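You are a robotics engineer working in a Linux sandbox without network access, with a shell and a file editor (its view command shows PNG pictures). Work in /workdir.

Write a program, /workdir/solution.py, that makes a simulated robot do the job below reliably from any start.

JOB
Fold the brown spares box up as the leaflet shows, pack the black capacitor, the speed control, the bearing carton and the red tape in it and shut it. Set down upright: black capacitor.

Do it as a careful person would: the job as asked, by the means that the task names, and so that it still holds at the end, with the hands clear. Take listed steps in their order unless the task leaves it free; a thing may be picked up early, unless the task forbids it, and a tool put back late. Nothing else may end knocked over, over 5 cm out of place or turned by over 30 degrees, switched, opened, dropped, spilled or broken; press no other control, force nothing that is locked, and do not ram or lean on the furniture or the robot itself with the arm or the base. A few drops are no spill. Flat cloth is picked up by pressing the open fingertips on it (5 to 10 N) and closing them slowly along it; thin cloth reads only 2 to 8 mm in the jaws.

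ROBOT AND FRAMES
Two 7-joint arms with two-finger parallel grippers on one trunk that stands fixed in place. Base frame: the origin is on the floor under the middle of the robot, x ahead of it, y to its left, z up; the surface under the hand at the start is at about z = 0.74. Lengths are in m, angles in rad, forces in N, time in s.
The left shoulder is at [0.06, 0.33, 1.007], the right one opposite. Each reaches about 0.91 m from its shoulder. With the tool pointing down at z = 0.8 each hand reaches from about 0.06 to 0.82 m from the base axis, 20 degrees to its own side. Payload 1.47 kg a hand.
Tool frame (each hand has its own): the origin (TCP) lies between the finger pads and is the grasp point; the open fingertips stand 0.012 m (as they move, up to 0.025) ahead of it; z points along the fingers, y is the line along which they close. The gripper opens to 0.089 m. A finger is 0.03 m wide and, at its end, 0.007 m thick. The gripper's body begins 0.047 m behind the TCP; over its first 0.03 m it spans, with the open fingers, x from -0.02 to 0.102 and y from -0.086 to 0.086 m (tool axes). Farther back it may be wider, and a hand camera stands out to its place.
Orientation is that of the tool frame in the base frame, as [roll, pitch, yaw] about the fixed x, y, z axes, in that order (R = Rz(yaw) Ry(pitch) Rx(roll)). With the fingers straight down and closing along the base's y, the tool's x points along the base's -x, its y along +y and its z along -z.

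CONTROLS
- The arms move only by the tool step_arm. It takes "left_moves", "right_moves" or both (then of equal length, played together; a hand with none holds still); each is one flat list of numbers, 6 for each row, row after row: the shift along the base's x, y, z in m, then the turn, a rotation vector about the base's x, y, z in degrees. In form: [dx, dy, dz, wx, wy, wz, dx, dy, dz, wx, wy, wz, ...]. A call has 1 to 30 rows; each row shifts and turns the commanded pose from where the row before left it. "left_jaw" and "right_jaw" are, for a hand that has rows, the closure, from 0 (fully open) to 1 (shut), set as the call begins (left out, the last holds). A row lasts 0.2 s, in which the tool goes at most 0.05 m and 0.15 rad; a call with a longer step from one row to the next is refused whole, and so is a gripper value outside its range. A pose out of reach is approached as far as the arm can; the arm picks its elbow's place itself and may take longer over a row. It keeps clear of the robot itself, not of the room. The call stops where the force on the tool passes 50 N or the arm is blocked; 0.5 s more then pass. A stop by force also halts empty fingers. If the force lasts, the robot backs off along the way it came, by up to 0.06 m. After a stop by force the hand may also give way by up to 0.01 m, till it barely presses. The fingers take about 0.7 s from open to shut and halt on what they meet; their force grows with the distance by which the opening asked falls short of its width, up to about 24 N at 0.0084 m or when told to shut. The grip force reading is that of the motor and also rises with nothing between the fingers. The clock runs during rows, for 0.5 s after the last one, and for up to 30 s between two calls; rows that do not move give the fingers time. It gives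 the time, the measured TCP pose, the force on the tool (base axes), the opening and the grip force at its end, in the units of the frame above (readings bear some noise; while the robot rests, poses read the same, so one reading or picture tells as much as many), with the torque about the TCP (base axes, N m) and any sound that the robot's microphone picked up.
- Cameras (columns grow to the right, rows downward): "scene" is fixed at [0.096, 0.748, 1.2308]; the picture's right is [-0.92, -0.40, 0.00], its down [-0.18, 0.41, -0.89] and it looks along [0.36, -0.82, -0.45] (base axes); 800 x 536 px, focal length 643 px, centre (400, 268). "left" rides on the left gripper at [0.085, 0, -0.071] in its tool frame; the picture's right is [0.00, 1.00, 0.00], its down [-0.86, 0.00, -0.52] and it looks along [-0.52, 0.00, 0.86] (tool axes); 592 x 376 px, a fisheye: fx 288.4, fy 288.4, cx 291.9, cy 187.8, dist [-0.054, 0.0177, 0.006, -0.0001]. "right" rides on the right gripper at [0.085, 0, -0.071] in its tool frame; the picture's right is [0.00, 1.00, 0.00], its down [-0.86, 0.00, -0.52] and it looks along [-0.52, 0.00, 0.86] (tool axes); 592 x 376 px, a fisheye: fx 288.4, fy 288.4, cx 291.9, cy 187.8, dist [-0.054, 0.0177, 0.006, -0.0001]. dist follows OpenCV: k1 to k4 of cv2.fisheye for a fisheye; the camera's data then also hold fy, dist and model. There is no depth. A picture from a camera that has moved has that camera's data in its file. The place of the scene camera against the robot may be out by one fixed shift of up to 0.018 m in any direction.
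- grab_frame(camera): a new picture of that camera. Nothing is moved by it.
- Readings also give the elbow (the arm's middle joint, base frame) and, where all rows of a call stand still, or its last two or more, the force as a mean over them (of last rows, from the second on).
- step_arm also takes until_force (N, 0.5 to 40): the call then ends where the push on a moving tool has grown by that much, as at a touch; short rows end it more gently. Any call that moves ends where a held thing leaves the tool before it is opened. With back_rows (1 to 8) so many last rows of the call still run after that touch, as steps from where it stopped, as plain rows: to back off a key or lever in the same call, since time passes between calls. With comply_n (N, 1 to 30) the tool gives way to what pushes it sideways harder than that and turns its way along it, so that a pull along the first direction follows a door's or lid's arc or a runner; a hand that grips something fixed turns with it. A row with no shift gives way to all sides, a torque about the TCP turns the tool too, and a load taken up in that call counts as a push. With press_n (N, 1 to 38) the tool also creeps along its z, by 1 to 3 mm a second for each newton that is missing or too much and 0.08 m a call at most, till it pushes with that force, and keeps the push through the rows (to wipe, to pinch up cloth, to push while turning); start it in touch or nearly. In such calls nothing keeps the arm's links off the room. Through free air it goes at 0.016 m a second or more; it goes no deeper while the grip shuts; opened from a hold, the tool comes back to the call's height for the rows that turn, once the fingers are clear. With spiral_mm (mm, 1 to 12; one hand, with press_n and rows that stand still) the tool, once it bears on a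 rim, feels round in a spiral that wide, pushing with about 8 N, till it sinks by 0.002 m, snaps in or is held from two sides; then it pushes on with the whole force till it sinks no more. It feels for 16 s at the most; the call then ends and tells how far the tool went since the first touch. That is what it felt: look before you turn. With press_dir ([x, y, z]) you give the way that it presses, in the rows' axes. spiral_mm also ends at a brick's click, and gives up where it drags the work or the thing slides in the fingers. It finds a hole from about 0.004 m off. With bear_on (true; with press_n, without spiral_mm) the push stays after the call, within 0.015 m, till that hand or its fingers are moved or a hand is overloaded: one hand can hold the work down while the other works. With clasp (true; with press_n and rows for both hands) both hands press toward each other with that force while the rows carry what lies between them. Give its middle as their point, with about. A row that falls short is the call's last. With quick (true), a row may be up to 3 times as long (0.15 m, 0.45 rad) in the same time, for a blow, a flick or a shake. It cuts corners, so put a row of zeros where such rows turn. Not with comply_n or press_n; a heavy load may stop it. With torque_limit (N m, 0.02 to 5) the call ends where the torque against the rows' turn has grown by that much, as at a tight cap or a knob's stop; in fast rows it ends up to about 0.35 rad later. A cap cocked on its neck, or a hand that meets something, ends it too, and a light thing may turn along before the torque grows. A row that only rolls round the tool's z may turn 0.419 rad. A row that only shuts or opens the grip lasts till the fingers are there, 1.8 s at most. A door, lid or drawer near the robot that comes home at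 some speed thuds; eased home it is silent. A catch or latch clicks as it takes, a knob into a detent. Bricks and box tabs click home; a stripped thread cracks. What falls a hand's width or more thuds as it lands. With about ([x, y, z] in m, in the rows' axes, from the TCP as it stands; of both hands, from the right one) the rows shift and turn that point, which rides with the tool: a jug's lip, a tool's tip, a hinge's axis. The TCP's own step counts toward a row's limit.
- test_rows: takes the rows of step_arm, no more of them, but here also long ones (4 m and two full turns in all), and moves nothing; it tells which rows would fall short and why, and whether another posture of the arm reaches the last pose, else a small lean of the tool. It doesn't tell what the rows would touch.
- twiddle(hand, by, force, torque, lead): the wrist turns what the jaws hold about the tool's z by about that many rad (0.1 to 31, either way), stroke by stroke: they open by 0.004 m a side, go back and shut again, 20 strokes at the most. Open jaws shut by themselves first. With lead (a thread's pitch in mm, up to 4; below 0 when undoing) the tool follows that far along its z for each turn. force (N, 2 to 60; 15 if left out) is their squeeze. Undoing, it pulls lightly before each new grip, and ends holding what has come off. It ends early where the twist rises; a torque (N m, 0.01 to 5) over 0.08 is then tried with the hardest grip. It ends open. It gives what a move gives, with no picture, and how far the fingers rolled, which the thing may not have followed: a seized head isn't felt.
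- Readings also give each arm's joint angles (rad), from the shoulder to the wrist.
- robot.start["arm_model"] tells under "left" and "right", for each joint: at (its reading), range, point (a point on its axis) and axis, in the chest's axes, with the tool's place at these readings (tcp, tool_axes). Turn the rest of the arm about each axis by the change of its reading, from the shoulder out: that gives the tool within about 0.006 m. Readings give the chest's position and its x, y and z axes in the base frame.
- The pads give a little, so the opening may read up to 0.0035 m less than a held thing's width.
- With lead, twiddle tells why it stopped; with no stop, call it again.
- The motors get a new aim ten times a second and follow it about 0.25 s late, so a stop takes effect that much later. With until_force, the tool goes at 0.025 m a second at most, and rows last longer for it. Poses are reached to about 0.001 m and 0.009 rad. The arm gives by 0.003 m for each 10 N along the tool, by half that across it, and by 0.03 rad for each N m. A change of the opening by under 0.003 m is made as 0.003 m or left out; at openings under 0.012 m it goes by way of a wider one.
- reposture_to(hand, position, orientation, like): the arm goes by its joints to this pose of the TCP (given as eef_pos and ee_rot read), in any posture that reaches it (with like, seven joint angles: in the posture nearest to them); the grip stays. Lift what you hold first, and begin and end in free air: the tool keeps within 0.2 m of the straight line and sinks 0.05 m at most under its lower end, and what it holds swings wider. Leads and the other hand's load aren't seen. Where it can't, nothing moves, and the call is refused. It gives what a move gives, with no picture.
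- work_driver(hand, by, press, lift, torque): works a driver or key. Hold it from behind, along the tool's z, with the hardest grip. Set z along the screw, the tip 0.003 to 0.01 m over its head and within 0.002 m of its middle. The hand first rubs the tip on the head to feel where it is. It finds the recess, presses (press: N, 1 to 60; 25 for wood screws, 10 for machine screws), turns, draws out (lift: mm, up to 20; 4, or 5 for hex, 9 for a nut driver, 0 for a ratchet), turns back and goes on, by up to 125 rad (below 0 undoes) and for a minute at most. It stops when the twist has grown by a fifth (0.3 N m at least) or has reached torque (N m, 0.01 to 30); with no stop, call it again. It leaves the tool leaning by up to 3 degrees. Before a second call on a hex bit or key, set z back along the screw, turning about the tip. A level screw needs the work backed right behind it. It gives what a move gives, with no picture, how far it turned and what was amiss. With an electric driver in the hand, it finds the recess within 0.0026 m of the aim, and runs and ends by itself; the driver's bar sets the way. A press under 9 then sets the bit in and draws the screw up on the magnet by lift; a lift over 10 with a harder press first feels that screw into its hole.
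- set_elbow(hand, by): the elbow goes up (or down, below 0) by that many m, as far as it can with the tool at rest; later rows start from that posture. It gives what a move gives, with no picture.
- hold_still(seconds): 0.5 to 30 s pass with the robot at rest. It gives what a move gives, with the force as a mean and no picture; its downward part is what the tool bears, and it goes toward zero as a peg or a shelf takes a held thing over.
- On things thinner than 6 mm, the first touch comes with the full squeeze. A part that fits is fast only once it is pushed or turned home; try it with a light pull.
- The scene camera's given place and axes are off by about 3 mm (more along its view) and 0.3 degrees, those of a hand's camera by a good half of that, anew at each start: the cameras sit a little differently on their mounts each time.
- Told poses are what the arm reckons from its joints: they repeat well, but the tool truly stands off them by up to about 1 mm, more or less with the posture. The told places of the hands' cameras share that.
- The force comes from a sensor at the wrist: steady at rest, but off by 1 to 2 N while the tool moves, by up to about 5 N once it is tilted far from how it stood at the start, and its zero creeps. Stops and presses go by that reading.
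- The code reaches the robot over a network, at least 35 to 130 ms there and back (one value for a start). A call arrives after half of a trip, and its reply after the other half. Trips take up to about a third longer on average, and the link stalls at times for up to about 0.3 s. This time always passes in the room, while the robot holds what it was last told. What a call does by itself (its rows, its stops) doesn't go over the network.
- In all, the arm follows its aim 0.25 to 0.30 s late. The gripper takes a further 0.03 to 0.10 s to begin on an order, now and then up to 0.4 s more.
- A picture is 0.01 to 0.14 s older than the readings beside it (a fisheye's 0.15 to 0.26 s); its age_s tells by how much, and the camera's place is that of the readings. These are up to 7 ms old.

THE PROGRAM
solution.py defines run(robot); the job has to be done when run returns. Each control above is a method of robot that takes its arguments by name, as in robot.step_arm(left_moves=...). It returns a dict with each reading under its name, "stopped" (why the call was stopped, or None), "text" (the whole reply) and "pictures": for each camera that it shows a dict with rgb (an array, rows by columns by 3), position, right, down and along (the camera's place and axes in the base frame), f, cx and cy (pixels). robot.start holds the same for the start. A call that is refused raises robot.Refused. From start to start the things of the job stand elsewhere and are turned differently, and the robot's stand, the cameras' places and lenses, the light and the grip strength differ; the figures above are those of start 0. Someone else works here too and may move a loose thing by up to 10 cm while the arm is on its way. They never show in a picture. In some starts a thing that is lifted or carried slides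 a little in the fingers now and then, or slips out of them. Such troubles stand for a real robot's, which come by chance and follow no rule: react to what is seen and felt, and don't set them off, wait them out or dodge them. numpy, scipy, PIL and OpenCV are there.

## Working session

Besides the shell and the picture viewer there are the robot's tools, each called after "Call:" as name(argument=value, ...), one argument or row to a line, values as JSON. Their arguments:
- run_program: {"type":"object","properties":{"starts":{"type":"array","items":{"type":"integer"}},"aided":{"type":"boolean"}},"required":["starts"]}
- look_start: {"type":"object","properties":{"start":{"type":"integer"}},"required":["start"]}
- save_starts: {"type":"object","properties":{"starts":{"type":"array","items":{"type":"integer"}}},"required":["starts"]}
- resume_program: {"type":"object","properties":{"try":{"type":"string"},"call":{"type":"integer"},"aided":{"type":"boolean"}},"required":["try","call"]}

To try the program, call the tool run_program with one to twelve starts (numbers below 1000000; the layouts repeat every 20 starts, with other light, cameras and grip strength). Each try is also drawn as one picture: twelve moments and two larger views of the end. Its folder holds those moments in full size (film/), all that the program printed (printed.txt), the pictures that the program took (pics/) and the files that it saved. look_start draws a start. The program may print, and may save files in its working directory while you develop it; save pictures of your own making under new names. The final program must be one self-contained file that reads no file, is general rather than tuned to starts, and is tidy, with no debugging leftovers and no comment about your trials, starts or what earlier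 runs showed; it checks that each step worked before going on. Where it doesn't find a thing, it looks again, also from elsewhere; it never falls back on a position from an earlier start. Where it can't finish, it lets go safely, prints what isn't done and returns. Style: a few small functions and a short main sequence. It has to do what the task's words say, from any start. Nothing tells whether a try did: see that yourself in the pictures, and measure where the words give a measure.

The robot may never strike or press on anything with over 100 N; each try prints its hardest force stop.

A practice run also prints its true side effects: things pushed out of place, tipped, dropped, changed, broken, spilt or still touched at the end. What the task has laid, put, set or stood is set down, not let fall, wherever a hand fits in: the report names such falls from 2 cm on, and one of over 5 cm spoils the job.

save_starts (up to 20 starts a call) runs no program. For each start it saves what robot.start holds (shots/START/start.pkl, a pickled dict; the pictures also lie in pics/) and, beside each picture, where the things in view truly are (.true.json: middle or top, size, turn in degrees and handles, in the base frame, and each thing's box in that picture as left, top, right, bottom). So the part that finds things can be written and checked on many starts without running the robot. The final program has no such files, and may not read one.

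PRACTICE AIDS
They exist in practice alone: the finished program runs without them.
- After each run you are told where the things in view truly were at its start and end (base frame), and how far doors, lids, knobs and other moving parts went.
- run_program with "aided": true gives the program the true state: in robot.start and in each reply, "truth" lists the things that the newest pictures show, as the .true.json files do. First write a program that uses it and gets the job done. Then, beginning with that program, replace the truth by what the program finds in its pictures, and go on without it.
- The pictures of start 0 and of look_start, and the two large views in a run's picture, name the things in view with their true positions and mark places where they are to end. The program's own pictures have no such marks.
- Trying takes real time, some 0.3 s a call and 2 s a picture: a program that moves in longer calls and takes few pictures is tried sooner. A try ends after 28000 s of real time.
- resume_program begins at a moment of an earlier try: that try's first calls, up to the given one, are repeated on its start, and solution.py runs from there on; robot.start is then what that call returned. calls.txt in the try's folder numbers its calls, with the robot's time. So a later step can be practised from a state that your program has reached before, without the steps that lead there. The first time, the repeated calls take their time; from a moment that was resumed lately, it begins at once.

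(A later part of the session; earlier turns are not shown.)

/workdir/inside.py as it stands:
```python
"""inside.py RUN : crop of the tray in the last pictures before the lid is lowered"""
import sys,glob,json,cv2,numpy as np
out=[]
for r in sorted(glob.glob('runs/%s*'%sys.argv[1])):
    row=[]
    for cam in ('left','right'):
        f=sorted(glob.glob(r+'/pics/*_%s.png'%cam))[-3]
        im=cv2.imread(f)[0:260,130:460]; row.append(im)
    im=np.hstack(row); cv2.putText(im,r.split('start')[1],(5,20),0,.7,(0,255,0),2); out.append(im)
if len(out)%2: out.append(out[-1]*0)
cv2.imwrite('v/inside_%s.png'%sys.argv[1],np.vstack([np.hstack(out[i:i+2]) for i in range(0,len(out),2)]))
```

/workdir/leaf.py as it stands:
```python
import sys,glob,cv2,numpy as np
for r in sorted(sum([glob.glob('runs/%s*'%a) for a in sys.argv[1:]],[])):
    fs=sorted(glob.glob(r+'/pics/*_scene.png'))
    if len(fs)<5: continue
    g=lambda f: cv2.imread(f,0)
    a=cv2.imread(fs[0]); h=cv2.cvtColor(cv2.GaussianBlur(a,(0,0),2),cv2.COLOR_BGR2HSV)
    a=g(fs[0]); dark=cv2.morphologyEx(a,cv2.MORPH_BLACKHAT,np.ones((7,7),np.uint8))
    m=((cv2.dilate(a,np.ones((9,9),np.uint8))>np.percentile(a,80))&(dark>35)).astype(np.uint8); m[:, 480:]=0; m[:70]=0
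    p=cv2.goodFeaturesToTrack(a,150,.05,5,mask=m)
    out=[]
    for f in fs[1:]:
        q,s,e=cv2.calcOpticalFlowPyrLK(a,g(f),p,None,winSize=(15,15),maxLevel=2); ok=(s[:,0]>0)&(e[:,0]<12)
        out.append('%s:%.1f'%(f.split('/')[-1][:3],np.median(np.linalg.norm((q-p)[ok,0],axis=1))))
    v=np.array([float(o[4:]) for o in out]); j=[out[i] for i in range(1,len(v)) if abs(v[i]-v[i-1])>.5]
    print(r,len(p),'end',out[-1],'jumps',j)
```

Call:
run_program(
  starts=[5013,5117,5219,5314,5415,5502],
)

```text
start 5013: the program ran to its end; ended at 967 s after 507 calls; force stops 0; side effects: none; picture: runs/079_start5013/film.png
truly, at the start (base frame, m): brown spares box middle [0.539, 0.297, 0.741], turned 173.0 degrees; black capacitor middle [0.599, -0.313, 0.768], turned 26.0 degrees; brown spares box inside top [0.539, 0.295, 0.743], turned 173.0 degrees; speed control middle [0.641, -0.186, 0.77], turned 15.0 degrees; bearing carton middle [0.562, -0.215, 0.764], turned 29.0 degrees; red tape middle [0.677, -0.281, 0.761], turned 21.0 degrees; brown spares box right lid wing middle [0.404, 0.102, 0.741], turned to 0.0 degrees (shut 90.0, open 0.0); brown spares box right back ear middle [0.407, 0.207, 0.741], turned to 0.0 degrees (shut 90.0, open 0.0); brown spares box lid middle [0.514, 0.092, 0.741], turned to 0.0 degrees (shut 90.0, open 0.0); brown spares box back wall middle [0.526, 0.192, 0.741], turned to -0.0 degrees (shut 90.0, open 0.0); brown spares box right side middle [0.419, 0.311, 0.741], turned to 0.0 degrees (shut 90.0, open 0.0); brown spares box lid flap middle [0.502, -0.003, 0.741], turned to 0.0 degrees (shut 90.0, open 0.0); brown spares box left lid wing middle [0.623, 0.075, 0.741], turned to 0.0 degrees (shut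 90.0, open 0.0); spares board middle [0.619, -0.247, 0.746], turned 21.0 degrees; brown spares box left back ear middle [0.646, 0.178, 0.741], turned to 0.0 degrees (shut 90.0, open 0.0); brown spares box left side middle [0.659, 0.282, 0.741], turned to 0.0 degrees (shut 90.0, open 0.0)
truly, at the end (base frame, m): brown spares box inside top [0.456, 0.152, 0.743], turned -166.0 degrees; brown spares box wall top middle [0.437, 0.23, 0.79], turned to 86.4 degrees (shut 90.0, open 0.0); brown spares box front wall middle [0.436, 0.233, 0.766], turned to 89.4 degrees (shut 90.0, open 0.0); brown spares box inner wall middle [0.438, 0.226, 0.766], turned to 92.7 degrees (shut 90.0, open 0.0); brown spares box lid flap middle [0.439, 0.221, 0.763], turned to 94.4 degrees (shut 90.0, open 0.0); brown spares box back wall middle [0.476, 0.075, 0.766], turned to 90.4 degrees (shut 90.0, open 0.0); brown spares box lid middle [0.457, 0.149, 0.786], turned to 92.1 degrees (shut 90.0, open 0.0); brown spares box left lid wing middle [0.546, 0.174, 0.768], turned to 87.8 degrees (shut 90.0, open 0.0); brown spares box left side middle [0.55, 0.177, 0.766], turned to 89.5 degrees (shut 90.0, open 0.0); brown spares box right lid wing middle [0.367, 0.129, 0.768], turned to 87.8 degrees (shut 90.0, open 0.0); brown spares box right side middle [0.362, 0.13, 0.766], turned to 89.5 degrees (shut 90.0, open 0.0); spares board middle [0.619, -0.247, 0.746], turned 21.0 degrees; box leaflet middle [0.79, 0.147, 0.873], turned -97.0 degrees
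truly, parts that move: brown spares box right lid wing turns from 90 (shut) to 0 (open) degrees: 0 at the start, 0 to 98.6 on the way, 87.8 at the end; brown spares box right back ear turns from 90 (shut) to 0 (open) degrees: 0 at the start, -11.5 to 172 on the way, 90 at the end; brown spares box lid turns from 90 (shut) to 0 (open) degrees: 0 at the start, -1.3 to 92.1 on the way, 92.1 at the end; brown spares box back wall turns from 90 (shut) to 0 (open) degrees: -0 at the start, -0.5 to 90.5 on the way, 90.4 at the end; brown spares box right side turns from 90 (shut) to 0 (open) degrees: 0 at the start, 0 to 140 on the way, 89.5 at the end; brown spares box lid flap turns from 90 (shut) to 0 (open) degrees: 0 at the start, -0.6 to 172 on the way, 94.4 at the end; brown spares box left lid wing turns from 90 (shut) to 0 (open) degrees: 0 at the start, -0.1 to 97.7 on the way, 87.8 at the end; brown spares box left back ear turns from 90 (shut) to 0 (open) degrees: 0 at the start, -11.9 to 172 on the way, 90.4 at the end

start 5117: the program ran to its end; ended at 1023 s after 526 calls; force stops 0; side effects: none; picture: runs/079_start5117/film.png
truly, at the start (base frame, m): brown spares box middle [0.621, 0.338, 0.741], turned 164.0 degrees; black capacitor middle [0.649, -0.209, 0.768], turned 158.0 degrees; brown spares box inside top [0.621, 0.337, 0.743], turned 164.0 degrees; speed control middle [0.526, -0.263, 0.77], turned 147.0 degrees; bearing carton middle [0.601, -0.302, 0.764], turned 161.0 degrees; red tape middle [0.573, -0.173, 0.761], turned 153.0 degrees; brown spares box right lid wing middle [0.456, 0.169, 0.741], turned to 0.0 degrees (shut 90.0, open 0.0); brown spares box right back ear middle [0.476, 0.272, 0.741],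 turned to 0.0 degrees (shut 90.0, open 0.0); brown spares box lid middle [0.563, 0.14, 0.741], turned to 0.0 degrees (shut 90.0, open 0.0); brown spares box back wall middle [0.591, 0.237, 0.741], turned to -0.0 degrees (shut 90.0, open 0.0); brown spares box right side middle [0.506, 0.373, 0.741], turned to 0.0 degrees (shut 90.0, open 0.0); brown spares box lid flap middle [0.536, 0.048, 0.741], turned to 0.0 degrees (shut 90.0, open 0.0); brown spares box left lid wing middle [0.668, 0.106, 0.741], turned to 0.0 degrees (shut 90.0, open 0.0); brown spares box left back ear middle [0.707, 0.203, 0.741], turned to 0.0 degrees (shut 90.0, open 0.0); brown spares box right front ear middle [0.536, 0.475, 0.741], turned to -0.0 degrees (shut 90.0, open 0.0); spares board middle [0.587, -0.238, 0.746], turned 153.0 degrees
truly, at the end (base frame, m): brown spares box middle [0.493, 0.155, 0.741], turned -167.0 degrees; brown spares box inside top [0.493, 0.153, 0.743], turned -167.0 degrees; brown spares box wall top middle [0.475, 0.231, 0.79], turned to 85.4 degrees (shut 90.0, open 0.0); brown spares box front wall middle [0.474, 0.234, 0.766], turned to 89.4 degrees (shut 90.0, open 0.0); brown spares box inner wall middle [0.475, 0.227, 0.766], turned to 93.8 degrees (shut 90.0, open 0.0); brown spares box lid flap middle [0.477, 0.222, 0.763], turned to 94.7 degrees (shut 90.0, open 0.0); brown spares box back wall middle [0.511, 0.075, 0.766], turned to 90.5 degrees (shut 90.0, open 0.0); brown spares box lid middle [0.494, 0.15, 0.786], turned to 92.1 degrees (shut 90.0, open 0.0); brown spares box left back ear middle [0.578, 0.094, 0.766], turned to 90.0 degrees (shut 90.0, open 0.0); brown spares box left lid wing middle [0.583, 0.174, 0.768], turned to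 87.8 degrees (shut 90.0, open 0.0); brown spares box left side middle [0.587, 0.177, 0.766], turned to 89.5 degrees (shut 90.0, open 0.0); brown spares box right side middle [0.398, 0.132, 0.766], turned to 89.5 degrees (shut 90.0, open 0.0); spares board middle [0.587, -0.238, 0.746], turned 153.0 degrees
truly, parts that move: brown spares box right lid wing turns from 90 (shut) to 0 (open) degrees: 0 at the start, 0 to 97.4 on the way, 87.8 at the end; brown spares box right back ear turns from 90 (shut) to 0 (open) degrees: 0 at the start, -11 to 172 on the way, 90 at the end; brown spares box lid turns from 90 (shut) to 0 (open) degrees: 0 at the start, -1.1 to 92.1 on the way, 92.1 at the end; brown spares box back wall turns from 90 (shut) to 0 (open) degrees: -0 at the start, -0.1 to 90.5 on the way, 90.5 at the end; brown spares box right side turns from 90 (shut) to 0 (open) degrees: 0 at the start, 0 to 139.8 on the way, 89.5 at the end; brown spares box lid flap turns from 90 (shut) to 0 (open) degrees: 0 at the start, 0 to 172 on the way, 94.7 at the end; brown spares box left lid wing turns from 90 (shut) to 0 (open) degrees: 0 at the start, 0 to 100.1 on the way, 87.8 at the end; brown spares box left back ear turns from 90 (shut) to 0 (open) degrees: 0 at the start, -9.7 to 172 on the way, 90 at the end

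start 5219: the program ran to its end; ended at 953 s after 484 calls; force stops 0; side effects: none; picture: runs/079_start5219/film.png
truly, at the start (base frame, m): brown spares box middle [0.429, 0.166, 0.741], turned 162.0 degrees; black capacitor middle [0.412, -0.35, 0.768], turned -3.0 degrees; brown spares box inside top [0.429, 0.165, 0.743], turned 162.0 degrees; speed control middle [0.511, -0.258, 0.77], turned -14.0 degrees; bearing carton middle [0.428, -0.246, 0.764], turned 0.0 degrees; red tape middle [0.496, -0.359, 0.761], turned -8.0 degrees; brown spares box left back ear middle [0.511, 0.029, 0.741], turned to 0.0 degrees (shut 90.0, open 0.0); brown spares box back wall middle [0.396, 0.066, 0.741], turned to -0.0 degrees (shut 90.0, open 0.0); brown spares box left lid wing middle [0.469, -0.067, 0.741], turned to 0.0 degrees (shut 90.0, open 0.0); brown spares box left side middle [0.544, 0.129, 0.741], turned to 0.0 degrees (shut 90.0, open 0.0); brown spares box lid middle [0.365, -0.03, 0.741], turned to -0.0 degrees (shut 90.0, open 0.0); brown spares box right back ear middle [0.282, 0.104, 0.741], turned to 0.0 degrees (shut 90.0, open 0.0); brown spares box right lid wing middle [0.259, 0.002, 0.741], turned to 0.0 degrees (shut 90.0, open 0.0); brown spares box lid flap middle [0.335, -0.121, 0.741], turned to 0.0 degrees (shut 90.0, open 0.0); brown spares box right side middle [0.314, 0.204, 0.741], turned to 0.0 degrees (shut 90.0, open 0.0); brown spares box left front ear middle [0.577, 0.231, 0.741], turned to -0.0 degrees (shut 90.0, open 0.0)
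truly, at the end (base frame, m): brown spares box middle [0.457, 0.158, 0.741], turned -166.0 degrees; brown spares box inside top [0.458, 0.156, 0.743], turned -166.0 degrees; brown spares box wall top middle [0.438, 0.234, 0.79], turned to 85.7 degrees (shut 90.0, open 0.0); brown spares box front wall middle [0.438, 0.237, 0.766], turned to 89.4 degrees (shut 90.0, open 0.0); brown spares box inner wall middle [0.439, 0.23, 0.766], turned to 93.4 degrees (shut 90.0, open 0.0); brown spares box lid flap middle [0.441, 0.225, 0.763], turned to 94.6 degrees (shut 90.0, open 0.0); brown spares box back wall middle [0.477, 0.079, 0.766], turned to 90.6 degrees (shut 90.0, open 0.0); brown spares box lid middle [0.458, 0.153, 0.786], turned to 92.0 degrees (shut 90.0, open 0.0); brown spares box left back ear middle [0.543, 0.1, 0.766], turned to 94.0 degrees (shut 90.0, open 0.0); brown spares box left lid wing middle [0.548, 0.178, 0.768], turned to 87.8 degrees (shut 90.0, open 0.0); brown spares box left side middle [0.551, 0.181, 0.766], turned to 89.6 degrees (shut 90.0, open 0.0); brown spares box right side middle [0.363, 0.135, 0.766], turned to 89.6 degrees (shut 90.0, open 0.0); box leaflet middle [0.798, -0.069, 0.873], turned -99.0 degrees; spares board middle [0.462, -0.301, 0.746], turned -8.0 degrees
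truly, parts that move: brown spares box left back ear turns from 90 (shut) to 0 (open) degrees: 0 at the start, -11.1 to 172 on the way, 94 at the end; brown spares box back wall turns from 90 (shut) to 0 (open) degrees: -0 at the start, -0.5 to 90.6 on the way, 90.6 at the end; brown spares box left lid wing turns from 90 (shut) to 0 (open) degrees: 0 at the start, 0 to 97 on the way, 87.8 at the end; brown spares box left side turns from 90 (shut) to 0 (open) degrees: 0 at the start, -0.1 to 139.9 on the way, 89.6 at the end; brown spares box lid turns from 90 (shut) to 0 (open) degrees: -0 at the start, -1.2 to 92 on the way, 92 at the end; brown spares box right back ear turns from 90 (shut) to 0 (open) degrees: 0 at the start, -8.7 to 172 on the way, 92.4 at the end; brown spares box right lid wing turns from 90 (shut) to 0 (open) degrees: 0 at the start, 0 to 96.6 on the way, 87.8 at the end; brown spares box lid flap turns from 90 (shut) to 0 (open) degrees: 0 at the start, -1.2 to 172 on the way, 94.6 at the end

start 5314: the program ran to its end; ended at 986 s after 506 calls; force stops 1, the hardest at 50 N; side effects: none; picture: runs/079_start5314/film.png
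truly, at the start (base frame, m): brown spares box middle [0.367, 0.205, 0.741], turned 174.0 degrees; black capacitor middle [0.504, -0.224, 0.768], turned -159.0 degrees; brown spares box inside top [0.367, 0.203, 0.743], turned 174.0 degrees; speed control middle [0.452, -0.348, 0.77], turned -170.0 degrees; bearing carton middle [0.533, -0.325, 0.764], turned -156.0 degrees; red tape middle [0.424, -0.25, 0.761], turned -164.0 degrees; brown spares box back wall middle [0.357, 0.1, 0.741], turned to -0.0 degrees (shut 90.0, open 0.0); brown spares box lid middle [0.347, 0.0, 0.741], turned to 0.0 degrees (shut 90.0, open 0.0); brown spares box left back ear middle [0.476, 0.088, 0.741], turned to 0.0 degrees (shut 90.0, open 0.0); spares board middle [0.479, -0.288, 0.746], turned -164.0 degrees; brown spares box left lid wing middle [0.456, -0.014, 0.741], turned to 0.0 degrees (shut 90.0, open 0.0); brown spares box right back ear middle [0.237, 0.112, 0.741], turned to 0.0 degrees (shut 90.0, open 0.0); brown spares box left side middle [0.487, 0.193, 0.741], turned to 0.0 degrees (shut 90.0, open 0.0); brown spares box right lid wing middle [0.236, 0.007, 0.741], turned to 0.0 degrees (shut 90.0, open 0.0); brown spares box lid flap middle [0.337, -0.096, 0.741], turned to 0.0 degrees (shut 90.0, open 0.0); brown spares box right side middle [0.247, 0.217, 0.741], turned to 0.0 degrees (shut 90.0, open 0.0)
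truly, at the end (base frame, m): brown spares box middle [0.424, 0.155, 0.741], turned -167.0 degrees; brown spares box inside top [0.425, 0.154, 0.743], turned -167.0 degrees; brown spares box wall top middle [0.406, 0.232, 0.79], turned to 84.7 degrees (shut 90.0, open 0.0); brown spares box front wall middle [0.405, 0.235, 0.766], turned to 89.4 degrees (shut 90.0, open 0.0); brown spares box inner wall middle [0.407, 0.228, 0.767], turned to 94.4 degrees (shut 90.0, open 0.0); brown spares box lid flap middle [0.408, 0.223, 0.763], turned to 94.9 degrees (shut 90.0, open 0.0); brown spares box back wall middle [0.443, 0.076, 0.766], turned to 90.6 degrees (shut 90.0, open 0.0); brown spares box lid middle [0.426, 0.151, 0.786], turned to 91.9 degrees (shut 90.0, open 0.0); brown spares box left lid wing middle [0.515, 0.175, 0.768], turned to 87.8 degrees (shut 90.0, open 0.0); brown spares box left side middle [0.518, 0.178, 0.766], turned to 89.7 degrees (shut 90.0, open 0.0); brown spares box right lid wing middle [0.335, 0.132, 0.768], turned to 87.8 degrees (shut 90.0, open 0.0); brown spares box right side middle [0.33, 0.133, 0.766], turned to 89.6 degrees (shut 90.0, open 0.0); box leaflet middle [0.726, 0.054, 0.873], turned -89.0 degrees; spares board middle [0.479, -0.288, 0.746], turned -164.0 degrees
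truly, parts that move: brown spares box back wall turns from 90 (shut) to 0 (open) degrees: -0 at the start, -2.1 to 90.6 on the way, 90.6 at the end; brown spares box lid turns from 90 (shut) to 0 (open) degrees: 0 at the start, -1 to 91.9 on the way, 91.9 at the end; brown spares box left back ear turns from 90 (shut) to 0 (open) degrees: 0 at the start, -11.6 to 172 on the way, 95 at the end; brown spares box left lid wing turns from 90 (shut) to 0 (open) degrees: 0 at the start, 0 to 98.4 on the way, 87.8 at the end; brown spares box right back ear turns from 90 (shut) to 0 (open) degrees: 0 at the start, -9.1 to 172 on the way, 92.8 at the end; brown spares box left side turns from 90 (shut) to 0 (open) degrees: 0 at the start, -0.1 to 140.1 on the way, 89.7 at the end; brown spares box right lid wing turns from 90 (shut) to 0 (open) degrees: 0 at the start, 0 to 98.2 on the way, 87.8 at the end; brown spares box lid flap turns from 90 (shut) to 0 (open) degrees: 0 at the start, 0 to 172 on the way, 94.9 at the end
fold_near_side: stopped in row 6 (left hand): the force on the tool passed its limit at 50 N (the readings are from after the stop); the commanded pose is now the measured one

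start 5415: the program ran to its end; ended at 995 s after 502 calls; force stops 0; side effects: none; picture: runs/079_start5415/film.png
truly, at the start (base frame, m): brown spares box middle [0.467, 0.227, 0.741], turned -16.0 degrees; black capacitor middle [0.458, -0.218, 0.768], turned -157.0 degrees; brown spares box inside top [0.467, 0.229, 0.743], turned -16.0 degrees; speed control middle [0.411, -0.344, 0.77], turned -168.0 degrees; bearing carton middle [0.49, -0.317, 0.764], turned -154.0 degrees; red tape middle [0.379, -0.247, 0.761], turned -162.0 degrees; brown spares box front wall middle [0.438, 0.125, 0.741], turned to -0.0 degrees (shut 90.0, open 0.0); brown spares box wall top middle [0.431, 0.099, 0.741], turned to -0.0 degrees (shut 90.0, open 0.0); brown spares box inner wall middle [0.423, 0.073, 0.741], turned to -0.0 degrees (shut 90.0, open 0.0); spares board middle [0.435, -0.283, 0.746], turned -162.0 degrees; brown spares box left front ear middle [0.321, 0.156, 0.741], turned to -0.0 degrees (shut 90.0, open 0.0); brown spares box right front ear middle [0.554, 0.091, 0.741], turned to -0.0 degrees (shut 90.0, open 0.0); brown spares box left side middle [0.35, 0.26, 0.741], turned to 0.0 degrees (shut 90.0, open 0.0); brown spares box right side middle [0.583, 0.195, 0.741], turned to 0.0 degrees (shut 90.0, open 0.0); brown spares box back wall middle [0.495, 0.329, 0.741], turned to -0.0 degrees (shut 90.0, open 0.0); brown spares box left back ear middle [0.379, 0.361, 0.741], turned to 0.0 degrees (shut 90.0, open 0.0)
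truly, at the end (base frame, m): brown spares box middle [0.457, 0.157, 0.741], turned 15.0 degrees; brown spares box inside top [0.456, 0.158, 0.743], turned 15.0 degrees; brown spares box wall top middle [0.477, 0.081, 0.79], turned to 85.4 degrees (shut 90.0, open 0.0); brown spares box back wall middle [0.436, 0.235, 0.766], turned to 90.5 degrees (shut 90.0, open 0.0); brown spares box front wall middle [0.477, 0.077, 0.766], turned to 89.4 degrees (shut 90.0, open 0.0); brown spares box lid middle [0.455, 0.161, 0.786], turned to 92.1 degrees (shut 90.0, open 0.0); brown spares box inner wall middle [0.476, 0.084, 0.766], turned to 93.7 degrees (shut 90.0, open 0.0); brown spares box right lid wing middle [0.546, 0.182, 0.768], turned to 87.8 degrees (shut 90.0, open 0.0); brown spares box right side middle [0.55, 0.181, 0.766], turned to 89.5 degrees (shut 90.0, open 0.0); brown spares box left side middle [0.363, 0.132, 0.766], turned to 89.5 degrees (shut 90.0, open 0.0); box leaflet middle [0.765, -0.068, 0.873], turned -110.0 degrees; spares board middle [0.435, -0.283, 0.746], turned -162.0 degrees
truly, parts that move: brown spares box front wall turns from 90 (shut) to 0 (open) degrees: -0 at the start, -0 to 90.5 on the way, 89.4 at the end; brown spares box wall top turns from 90 (shut) to 0 (open) degrees: -0 at the start, -0 to 97.7 on the way, 85.4 at the end; brown spares box inner wall turns from 90 (shut) to 0 (open) degrees: -0 at the start, -0 to 108.1 on the way, 93.7 at the end; brown spares box left front ear turns from 90 (shut) to 0 (open) degrees: -0 at the start, -11 to 172 on the way, 89.6 at the end; brown spares box right front ear turns from 90 (shut) to 0 (open) degrees: -0 at the start, -14.7 to 172 on the way, 89.6 at the end; brown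 spares box left side turns from 90 (shut) to 0 (open) degrees: 0 at the start, 0 to 139.8 on the way, 89.5 at the end; brown spares box right side turns from 90 (shut) to 0 (open) degrees: 0 at the start, -0.1 to 141.6 on the way, 89.5 at the end; brown spares box back wall turns from 90 (shut) to 0 (open) degrees: -0 at the start, -0.3 to 90.5 on the way, 90.5 at the end

start 5502: the program ran to its end; ended at 1094 s after 553 calls; force stops 0; side effects: none; picture: runs/079_start5502/film.png
truly, at the start (base frame, m): brown spares box middle [0.598, 0.137, 0.741], turned 153.0 degrees; black capacitor middle [0.52, -0.281, 0.768], turned -58.0 degrees; brown spares box inside top [0.597, 0.136, 0.743], turned 153.0 degrees; speed control middle [0.652, -0.307, 0.77], turned -69.0 degrees; bearing carton middle [0.613, -0.233, 0.764], turned -55.0 degrees; red tape middle [0.561, -0.354, 0.761], turned -63.0 degrees; brown spares box right back ear middle [0.443, 0.097, 0.741], turned to 0.0 degrees (shut 90.0, open 0.0); brown spares box right lid wing middle [0.405, 0.0, 0.741], turned to 0.0 degrees (shut 90.0, open 0.0); brown spares box back wall middle [0.55, 0.043, 0.741], turned to -0.0 degrees (shut 90.0, open 0.0); brown spares box lid middle [0.505, -0.047, 0.741], turned to -0.0 degrees (shut 90.0, open 0.0); brown spares box right side middle [0.49, 0.191, 0.741], turned to 0.0 degrees (shut 90.0, open 0.0); brown spares box lid flap middle [0.462, -0.133, 0.741], turned to 0.0 degrees (shut 90.0, open 0.0); brown spares box left lid wing middle [0.602, -0.099, 0.741], turned to 0.0 degrees (shut 90.0, open 0.0); brown spares box left back ear middle [0.658, -0.011, 0.741], turned to 0.0 degrees (shut 90.0, open 0.0); brown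 spares box left side middle [0.705, 0.083, 0.741], turned to 0.0 degrees (shut 90.0, open 0.0); spares board middle [0.588, -0.293, 0.746], turned -63.0 degrees
truly, at the end (base frame, m): brown spares box middle [0.543, 0.154, 0.741], turned -166.0 degrees; brown spares box inside top [0.544, 0.153, 0.743], turned -166.0 degrees; brown spares box wall top middle [0.525, 0.231, 0.79], turned to 84.7 degrees (shut 90.0, open 0.0); brown spares box front wall middle [0.524, 0.234, 0.766], turned to 89.4 degrees (shut 90.0, open 0.0); brown spares box inner wall middle [0.525, 0.227, 0.767], turned to 94.5 degrees (shut 90.0, open 0.0); brown spares box lid flap middle [0.527, 0.222, 0.763], turned to 94.9 degrees (shut 90.0, open 0.0); brown spares box back wall middle [0.563, 0.075, 0.766], turned to 90.5 degrees (shut 90.0, open 0.0); brown spares box lid middle [0.544, 0.15, 0.786], turned to 92.0 degrees (shut 90.0, open 0.0); brown spares box left back ear middle [0.63, 0.095, 0.766], turned to 90.3 degrees (shut 90.0, open 0.0); brown spares box left lid wing middle [0.634, 0.174, 0.768], turned to 87.8 degrees (shut 90.0, open 0.0); brown spares box left side middle [0.637, 0.177, 0.766], turned to 89.5 degrees (shut 90.0, open 0.0); brown spares box right side middle [0.449, 0.131, 0.766], turned to 89.5 degrees (shut 90.0, open 0.0); spares board middle [0.588, -0.293, 0.746], turned -63.0 degrees; box leaflet middle [0.907, 0.044, 0.873], turned -106.0 degrees
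truly, parts that move: brown spares box right back ear turns from 90 (shut) to 0 (open) degrees: 0 at the start, -10 to 172 on the way, 90.3 at the end; brown spares box right lid wing turns from 90 (shut) to 0 (open) degrees: 0 at the start, -0.2 to 96.8 on the way, 87.8 at the end; brown spares box back wall turns from 90 (shut) to 0 (open) degrees: -0 at the start, -0.2 to 90.5 on the way, 90.5 at the end; brown spares box lid turns from 90 (shut) to 0 (open) degrees: -0 at the start, -1.4 to 92 on the way, 92 at the end; brown spares box right side turns from 90 (shut) to 0 (open) degrees: 0 at the start, 0 to 139.3 on the way, 89.5 at the end; brown spares box lid flap turns from 90 (shut) to 0 (open) degrees: 0 at the start, -0.6 to 172 on the way, 94.9 at the end; brown spares box left lid wing turns from 90 (shut) to 0 (open) degrees: 0 at the start, 0 to 98.5 on the way, 87.8 at the end; brown spares box left back ear turns from 90 (shut) to 0 (open) degrees: 0 at the start, -8.8 to 172 on the way, 90.3 at the end
pack: stopped in row 4 (right hand): the held thing left the tool; the commanded pose is now the measured one
pack: stopped in row 5 (right hand): the held thing left the tool; the commanded pose is now the measured one
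```

```bash
cd /workdir && python3 inside.py 079; python3 inside.py 075; python3 inside.py 076; python3 leaf.py 079; cat runs/079_start5502/printed.txt; grep -n -i -E "thud|left the tool|force on the tool passed" runs/079_start5502/calls.txt runs/078_start4909/calls.txt runs/079_start5314/calls.txt | cut -c1-300; ls runs/079_start5502
```

```text
runs/079_start5013 150 end 550:0.0 jumps []
runs/079_start5117 150 end 569:0.0 jumps []
runs/079_start5219 150 end 530:0.0 jumps []
runs/079_start5314 138 end 548:0.0 jumps []
runs/079_start5415 142 end 544:0.0 jumps []
runs/079_start5502 150 end 599:0.0 jumps []
pack: stopped in row 4 (right hand): the held thing left the tool; the commanded pose is now the measured one
pack: stopped in row 5 (right hand): the held thing left the tool; the commanded pose is now the measured one
calls.txt
film
film.png
pics
printed.txt
solution.py
```

View /workdir/v/inside_079.png

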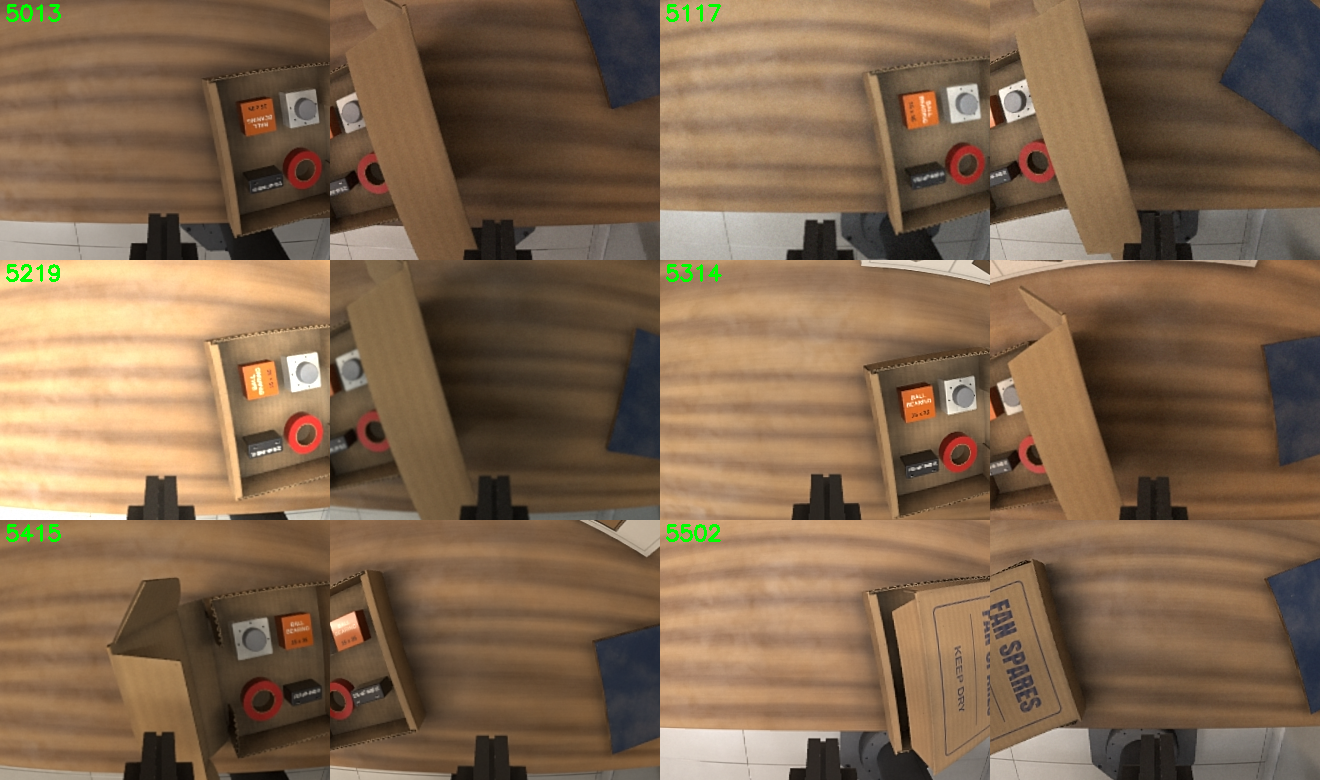

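View /workdir/runs/079_start5502/film.png

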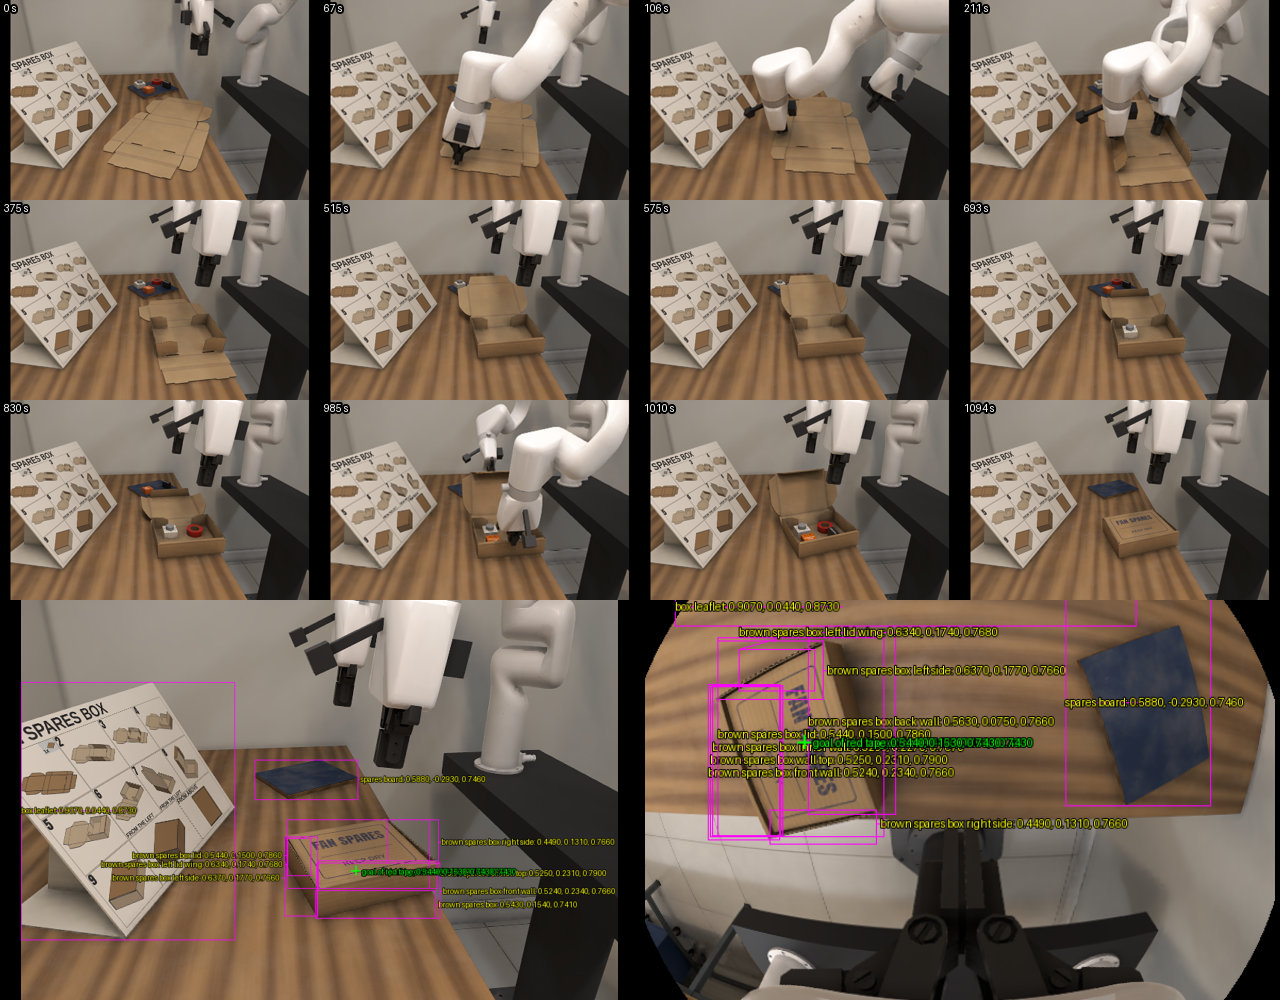

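```bash
cd /workdir && cat seq.py; python3 - <<'E'
import glob,cv2,numpy as np,os
for r in ('079_start5502','078_start4909'):
    fs=sorted(glob.glob(f'runs/{r}/pics/*_right.png'))
    print(r,len(fs),[os.path.basename(f)[:3] for f in fs[-45:]])
    n=32 if '5502' in r else 44
    ims=[]
    for f in fs[-n:]:
        im=cv2.resize(cv2.imread(f)[0:300,60:540],(320,200)); cv2.putText(im,os.path.basename(f)[:3],(5,20),0,.6,(0,255,0),2); ims.append(im)
    while len(ims)%5: ims.append(ims[0]*0)
    cv2.imwrite(f'v/slips_{r[-4:]}.png',np.vstack([np.hstack(ims[i:i+5]) for i in range(0,len(ims),5)]))
fs=sorted(glob.glob('runs/079_start5502/pics/*_left.png'))
cv2.imwrite('v/in5502.png',np.hstack([cv2.resize(cv2.imread(f)[0:260,230:560],None,fx=1.6,fy=1.6) for f in fs[-5:-3]]))
E
```

```text
import sys,glob,cv2,numpy as np
r=glob.glob('runs/%s*'%sys.argv[1])[0]; cam=sys.argv[2]; fs=sorted(glob.glob(r+'/pics/*_%s.png'%cam)); fs=eval('fs[%s]'%sys.argv[3]); n=int(sys.argv[4]); W=1500//n
ims=[]
for f in fs:
    im=cv2.imread(f); im=cv2.resize(im,(W,int(W*im.shape[0]/im.shape[1])),interpolation=cv2.INTER_AREA); cv2.putText(im,f.split('/')[-1][:3],(5,20),0,.6,(0,255,0),2); ims.append(im)
while len(ims)%n: ims.append(ims[0]*0)
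cv2.imwrite(sys.argv[5],np.vstack([np.hstack(ims[i:i+n]) for i in range(0,len(ims),n)]))
079_start5502 54 ['098', '117', '130', '148', '167', '186', '204', '222', '242', '273', '279', '301', '319', '337', '358', '380', '386', '390', '393', '407', '413', '417', '420', '432', '438', '441', '444', '458', '464', '467', '470', '482', '488', '491', '494', '508', '514', '518', '521', '535', '552', '564', '577', '583', '598']
078_start4909 67 ['364', '370', '373', '376', '391', '397', '400', '403', '417', '424', '428', '431', '441', '447', '451', '454', '468', '474', '478', '481', '492', '498', '501', '504', '519', '525', '528', '531', '545', '551', '554', '557', '571', '577', '581', '584', '598', '604', '608', '611', '624', '640', '652', '665', '681']
```

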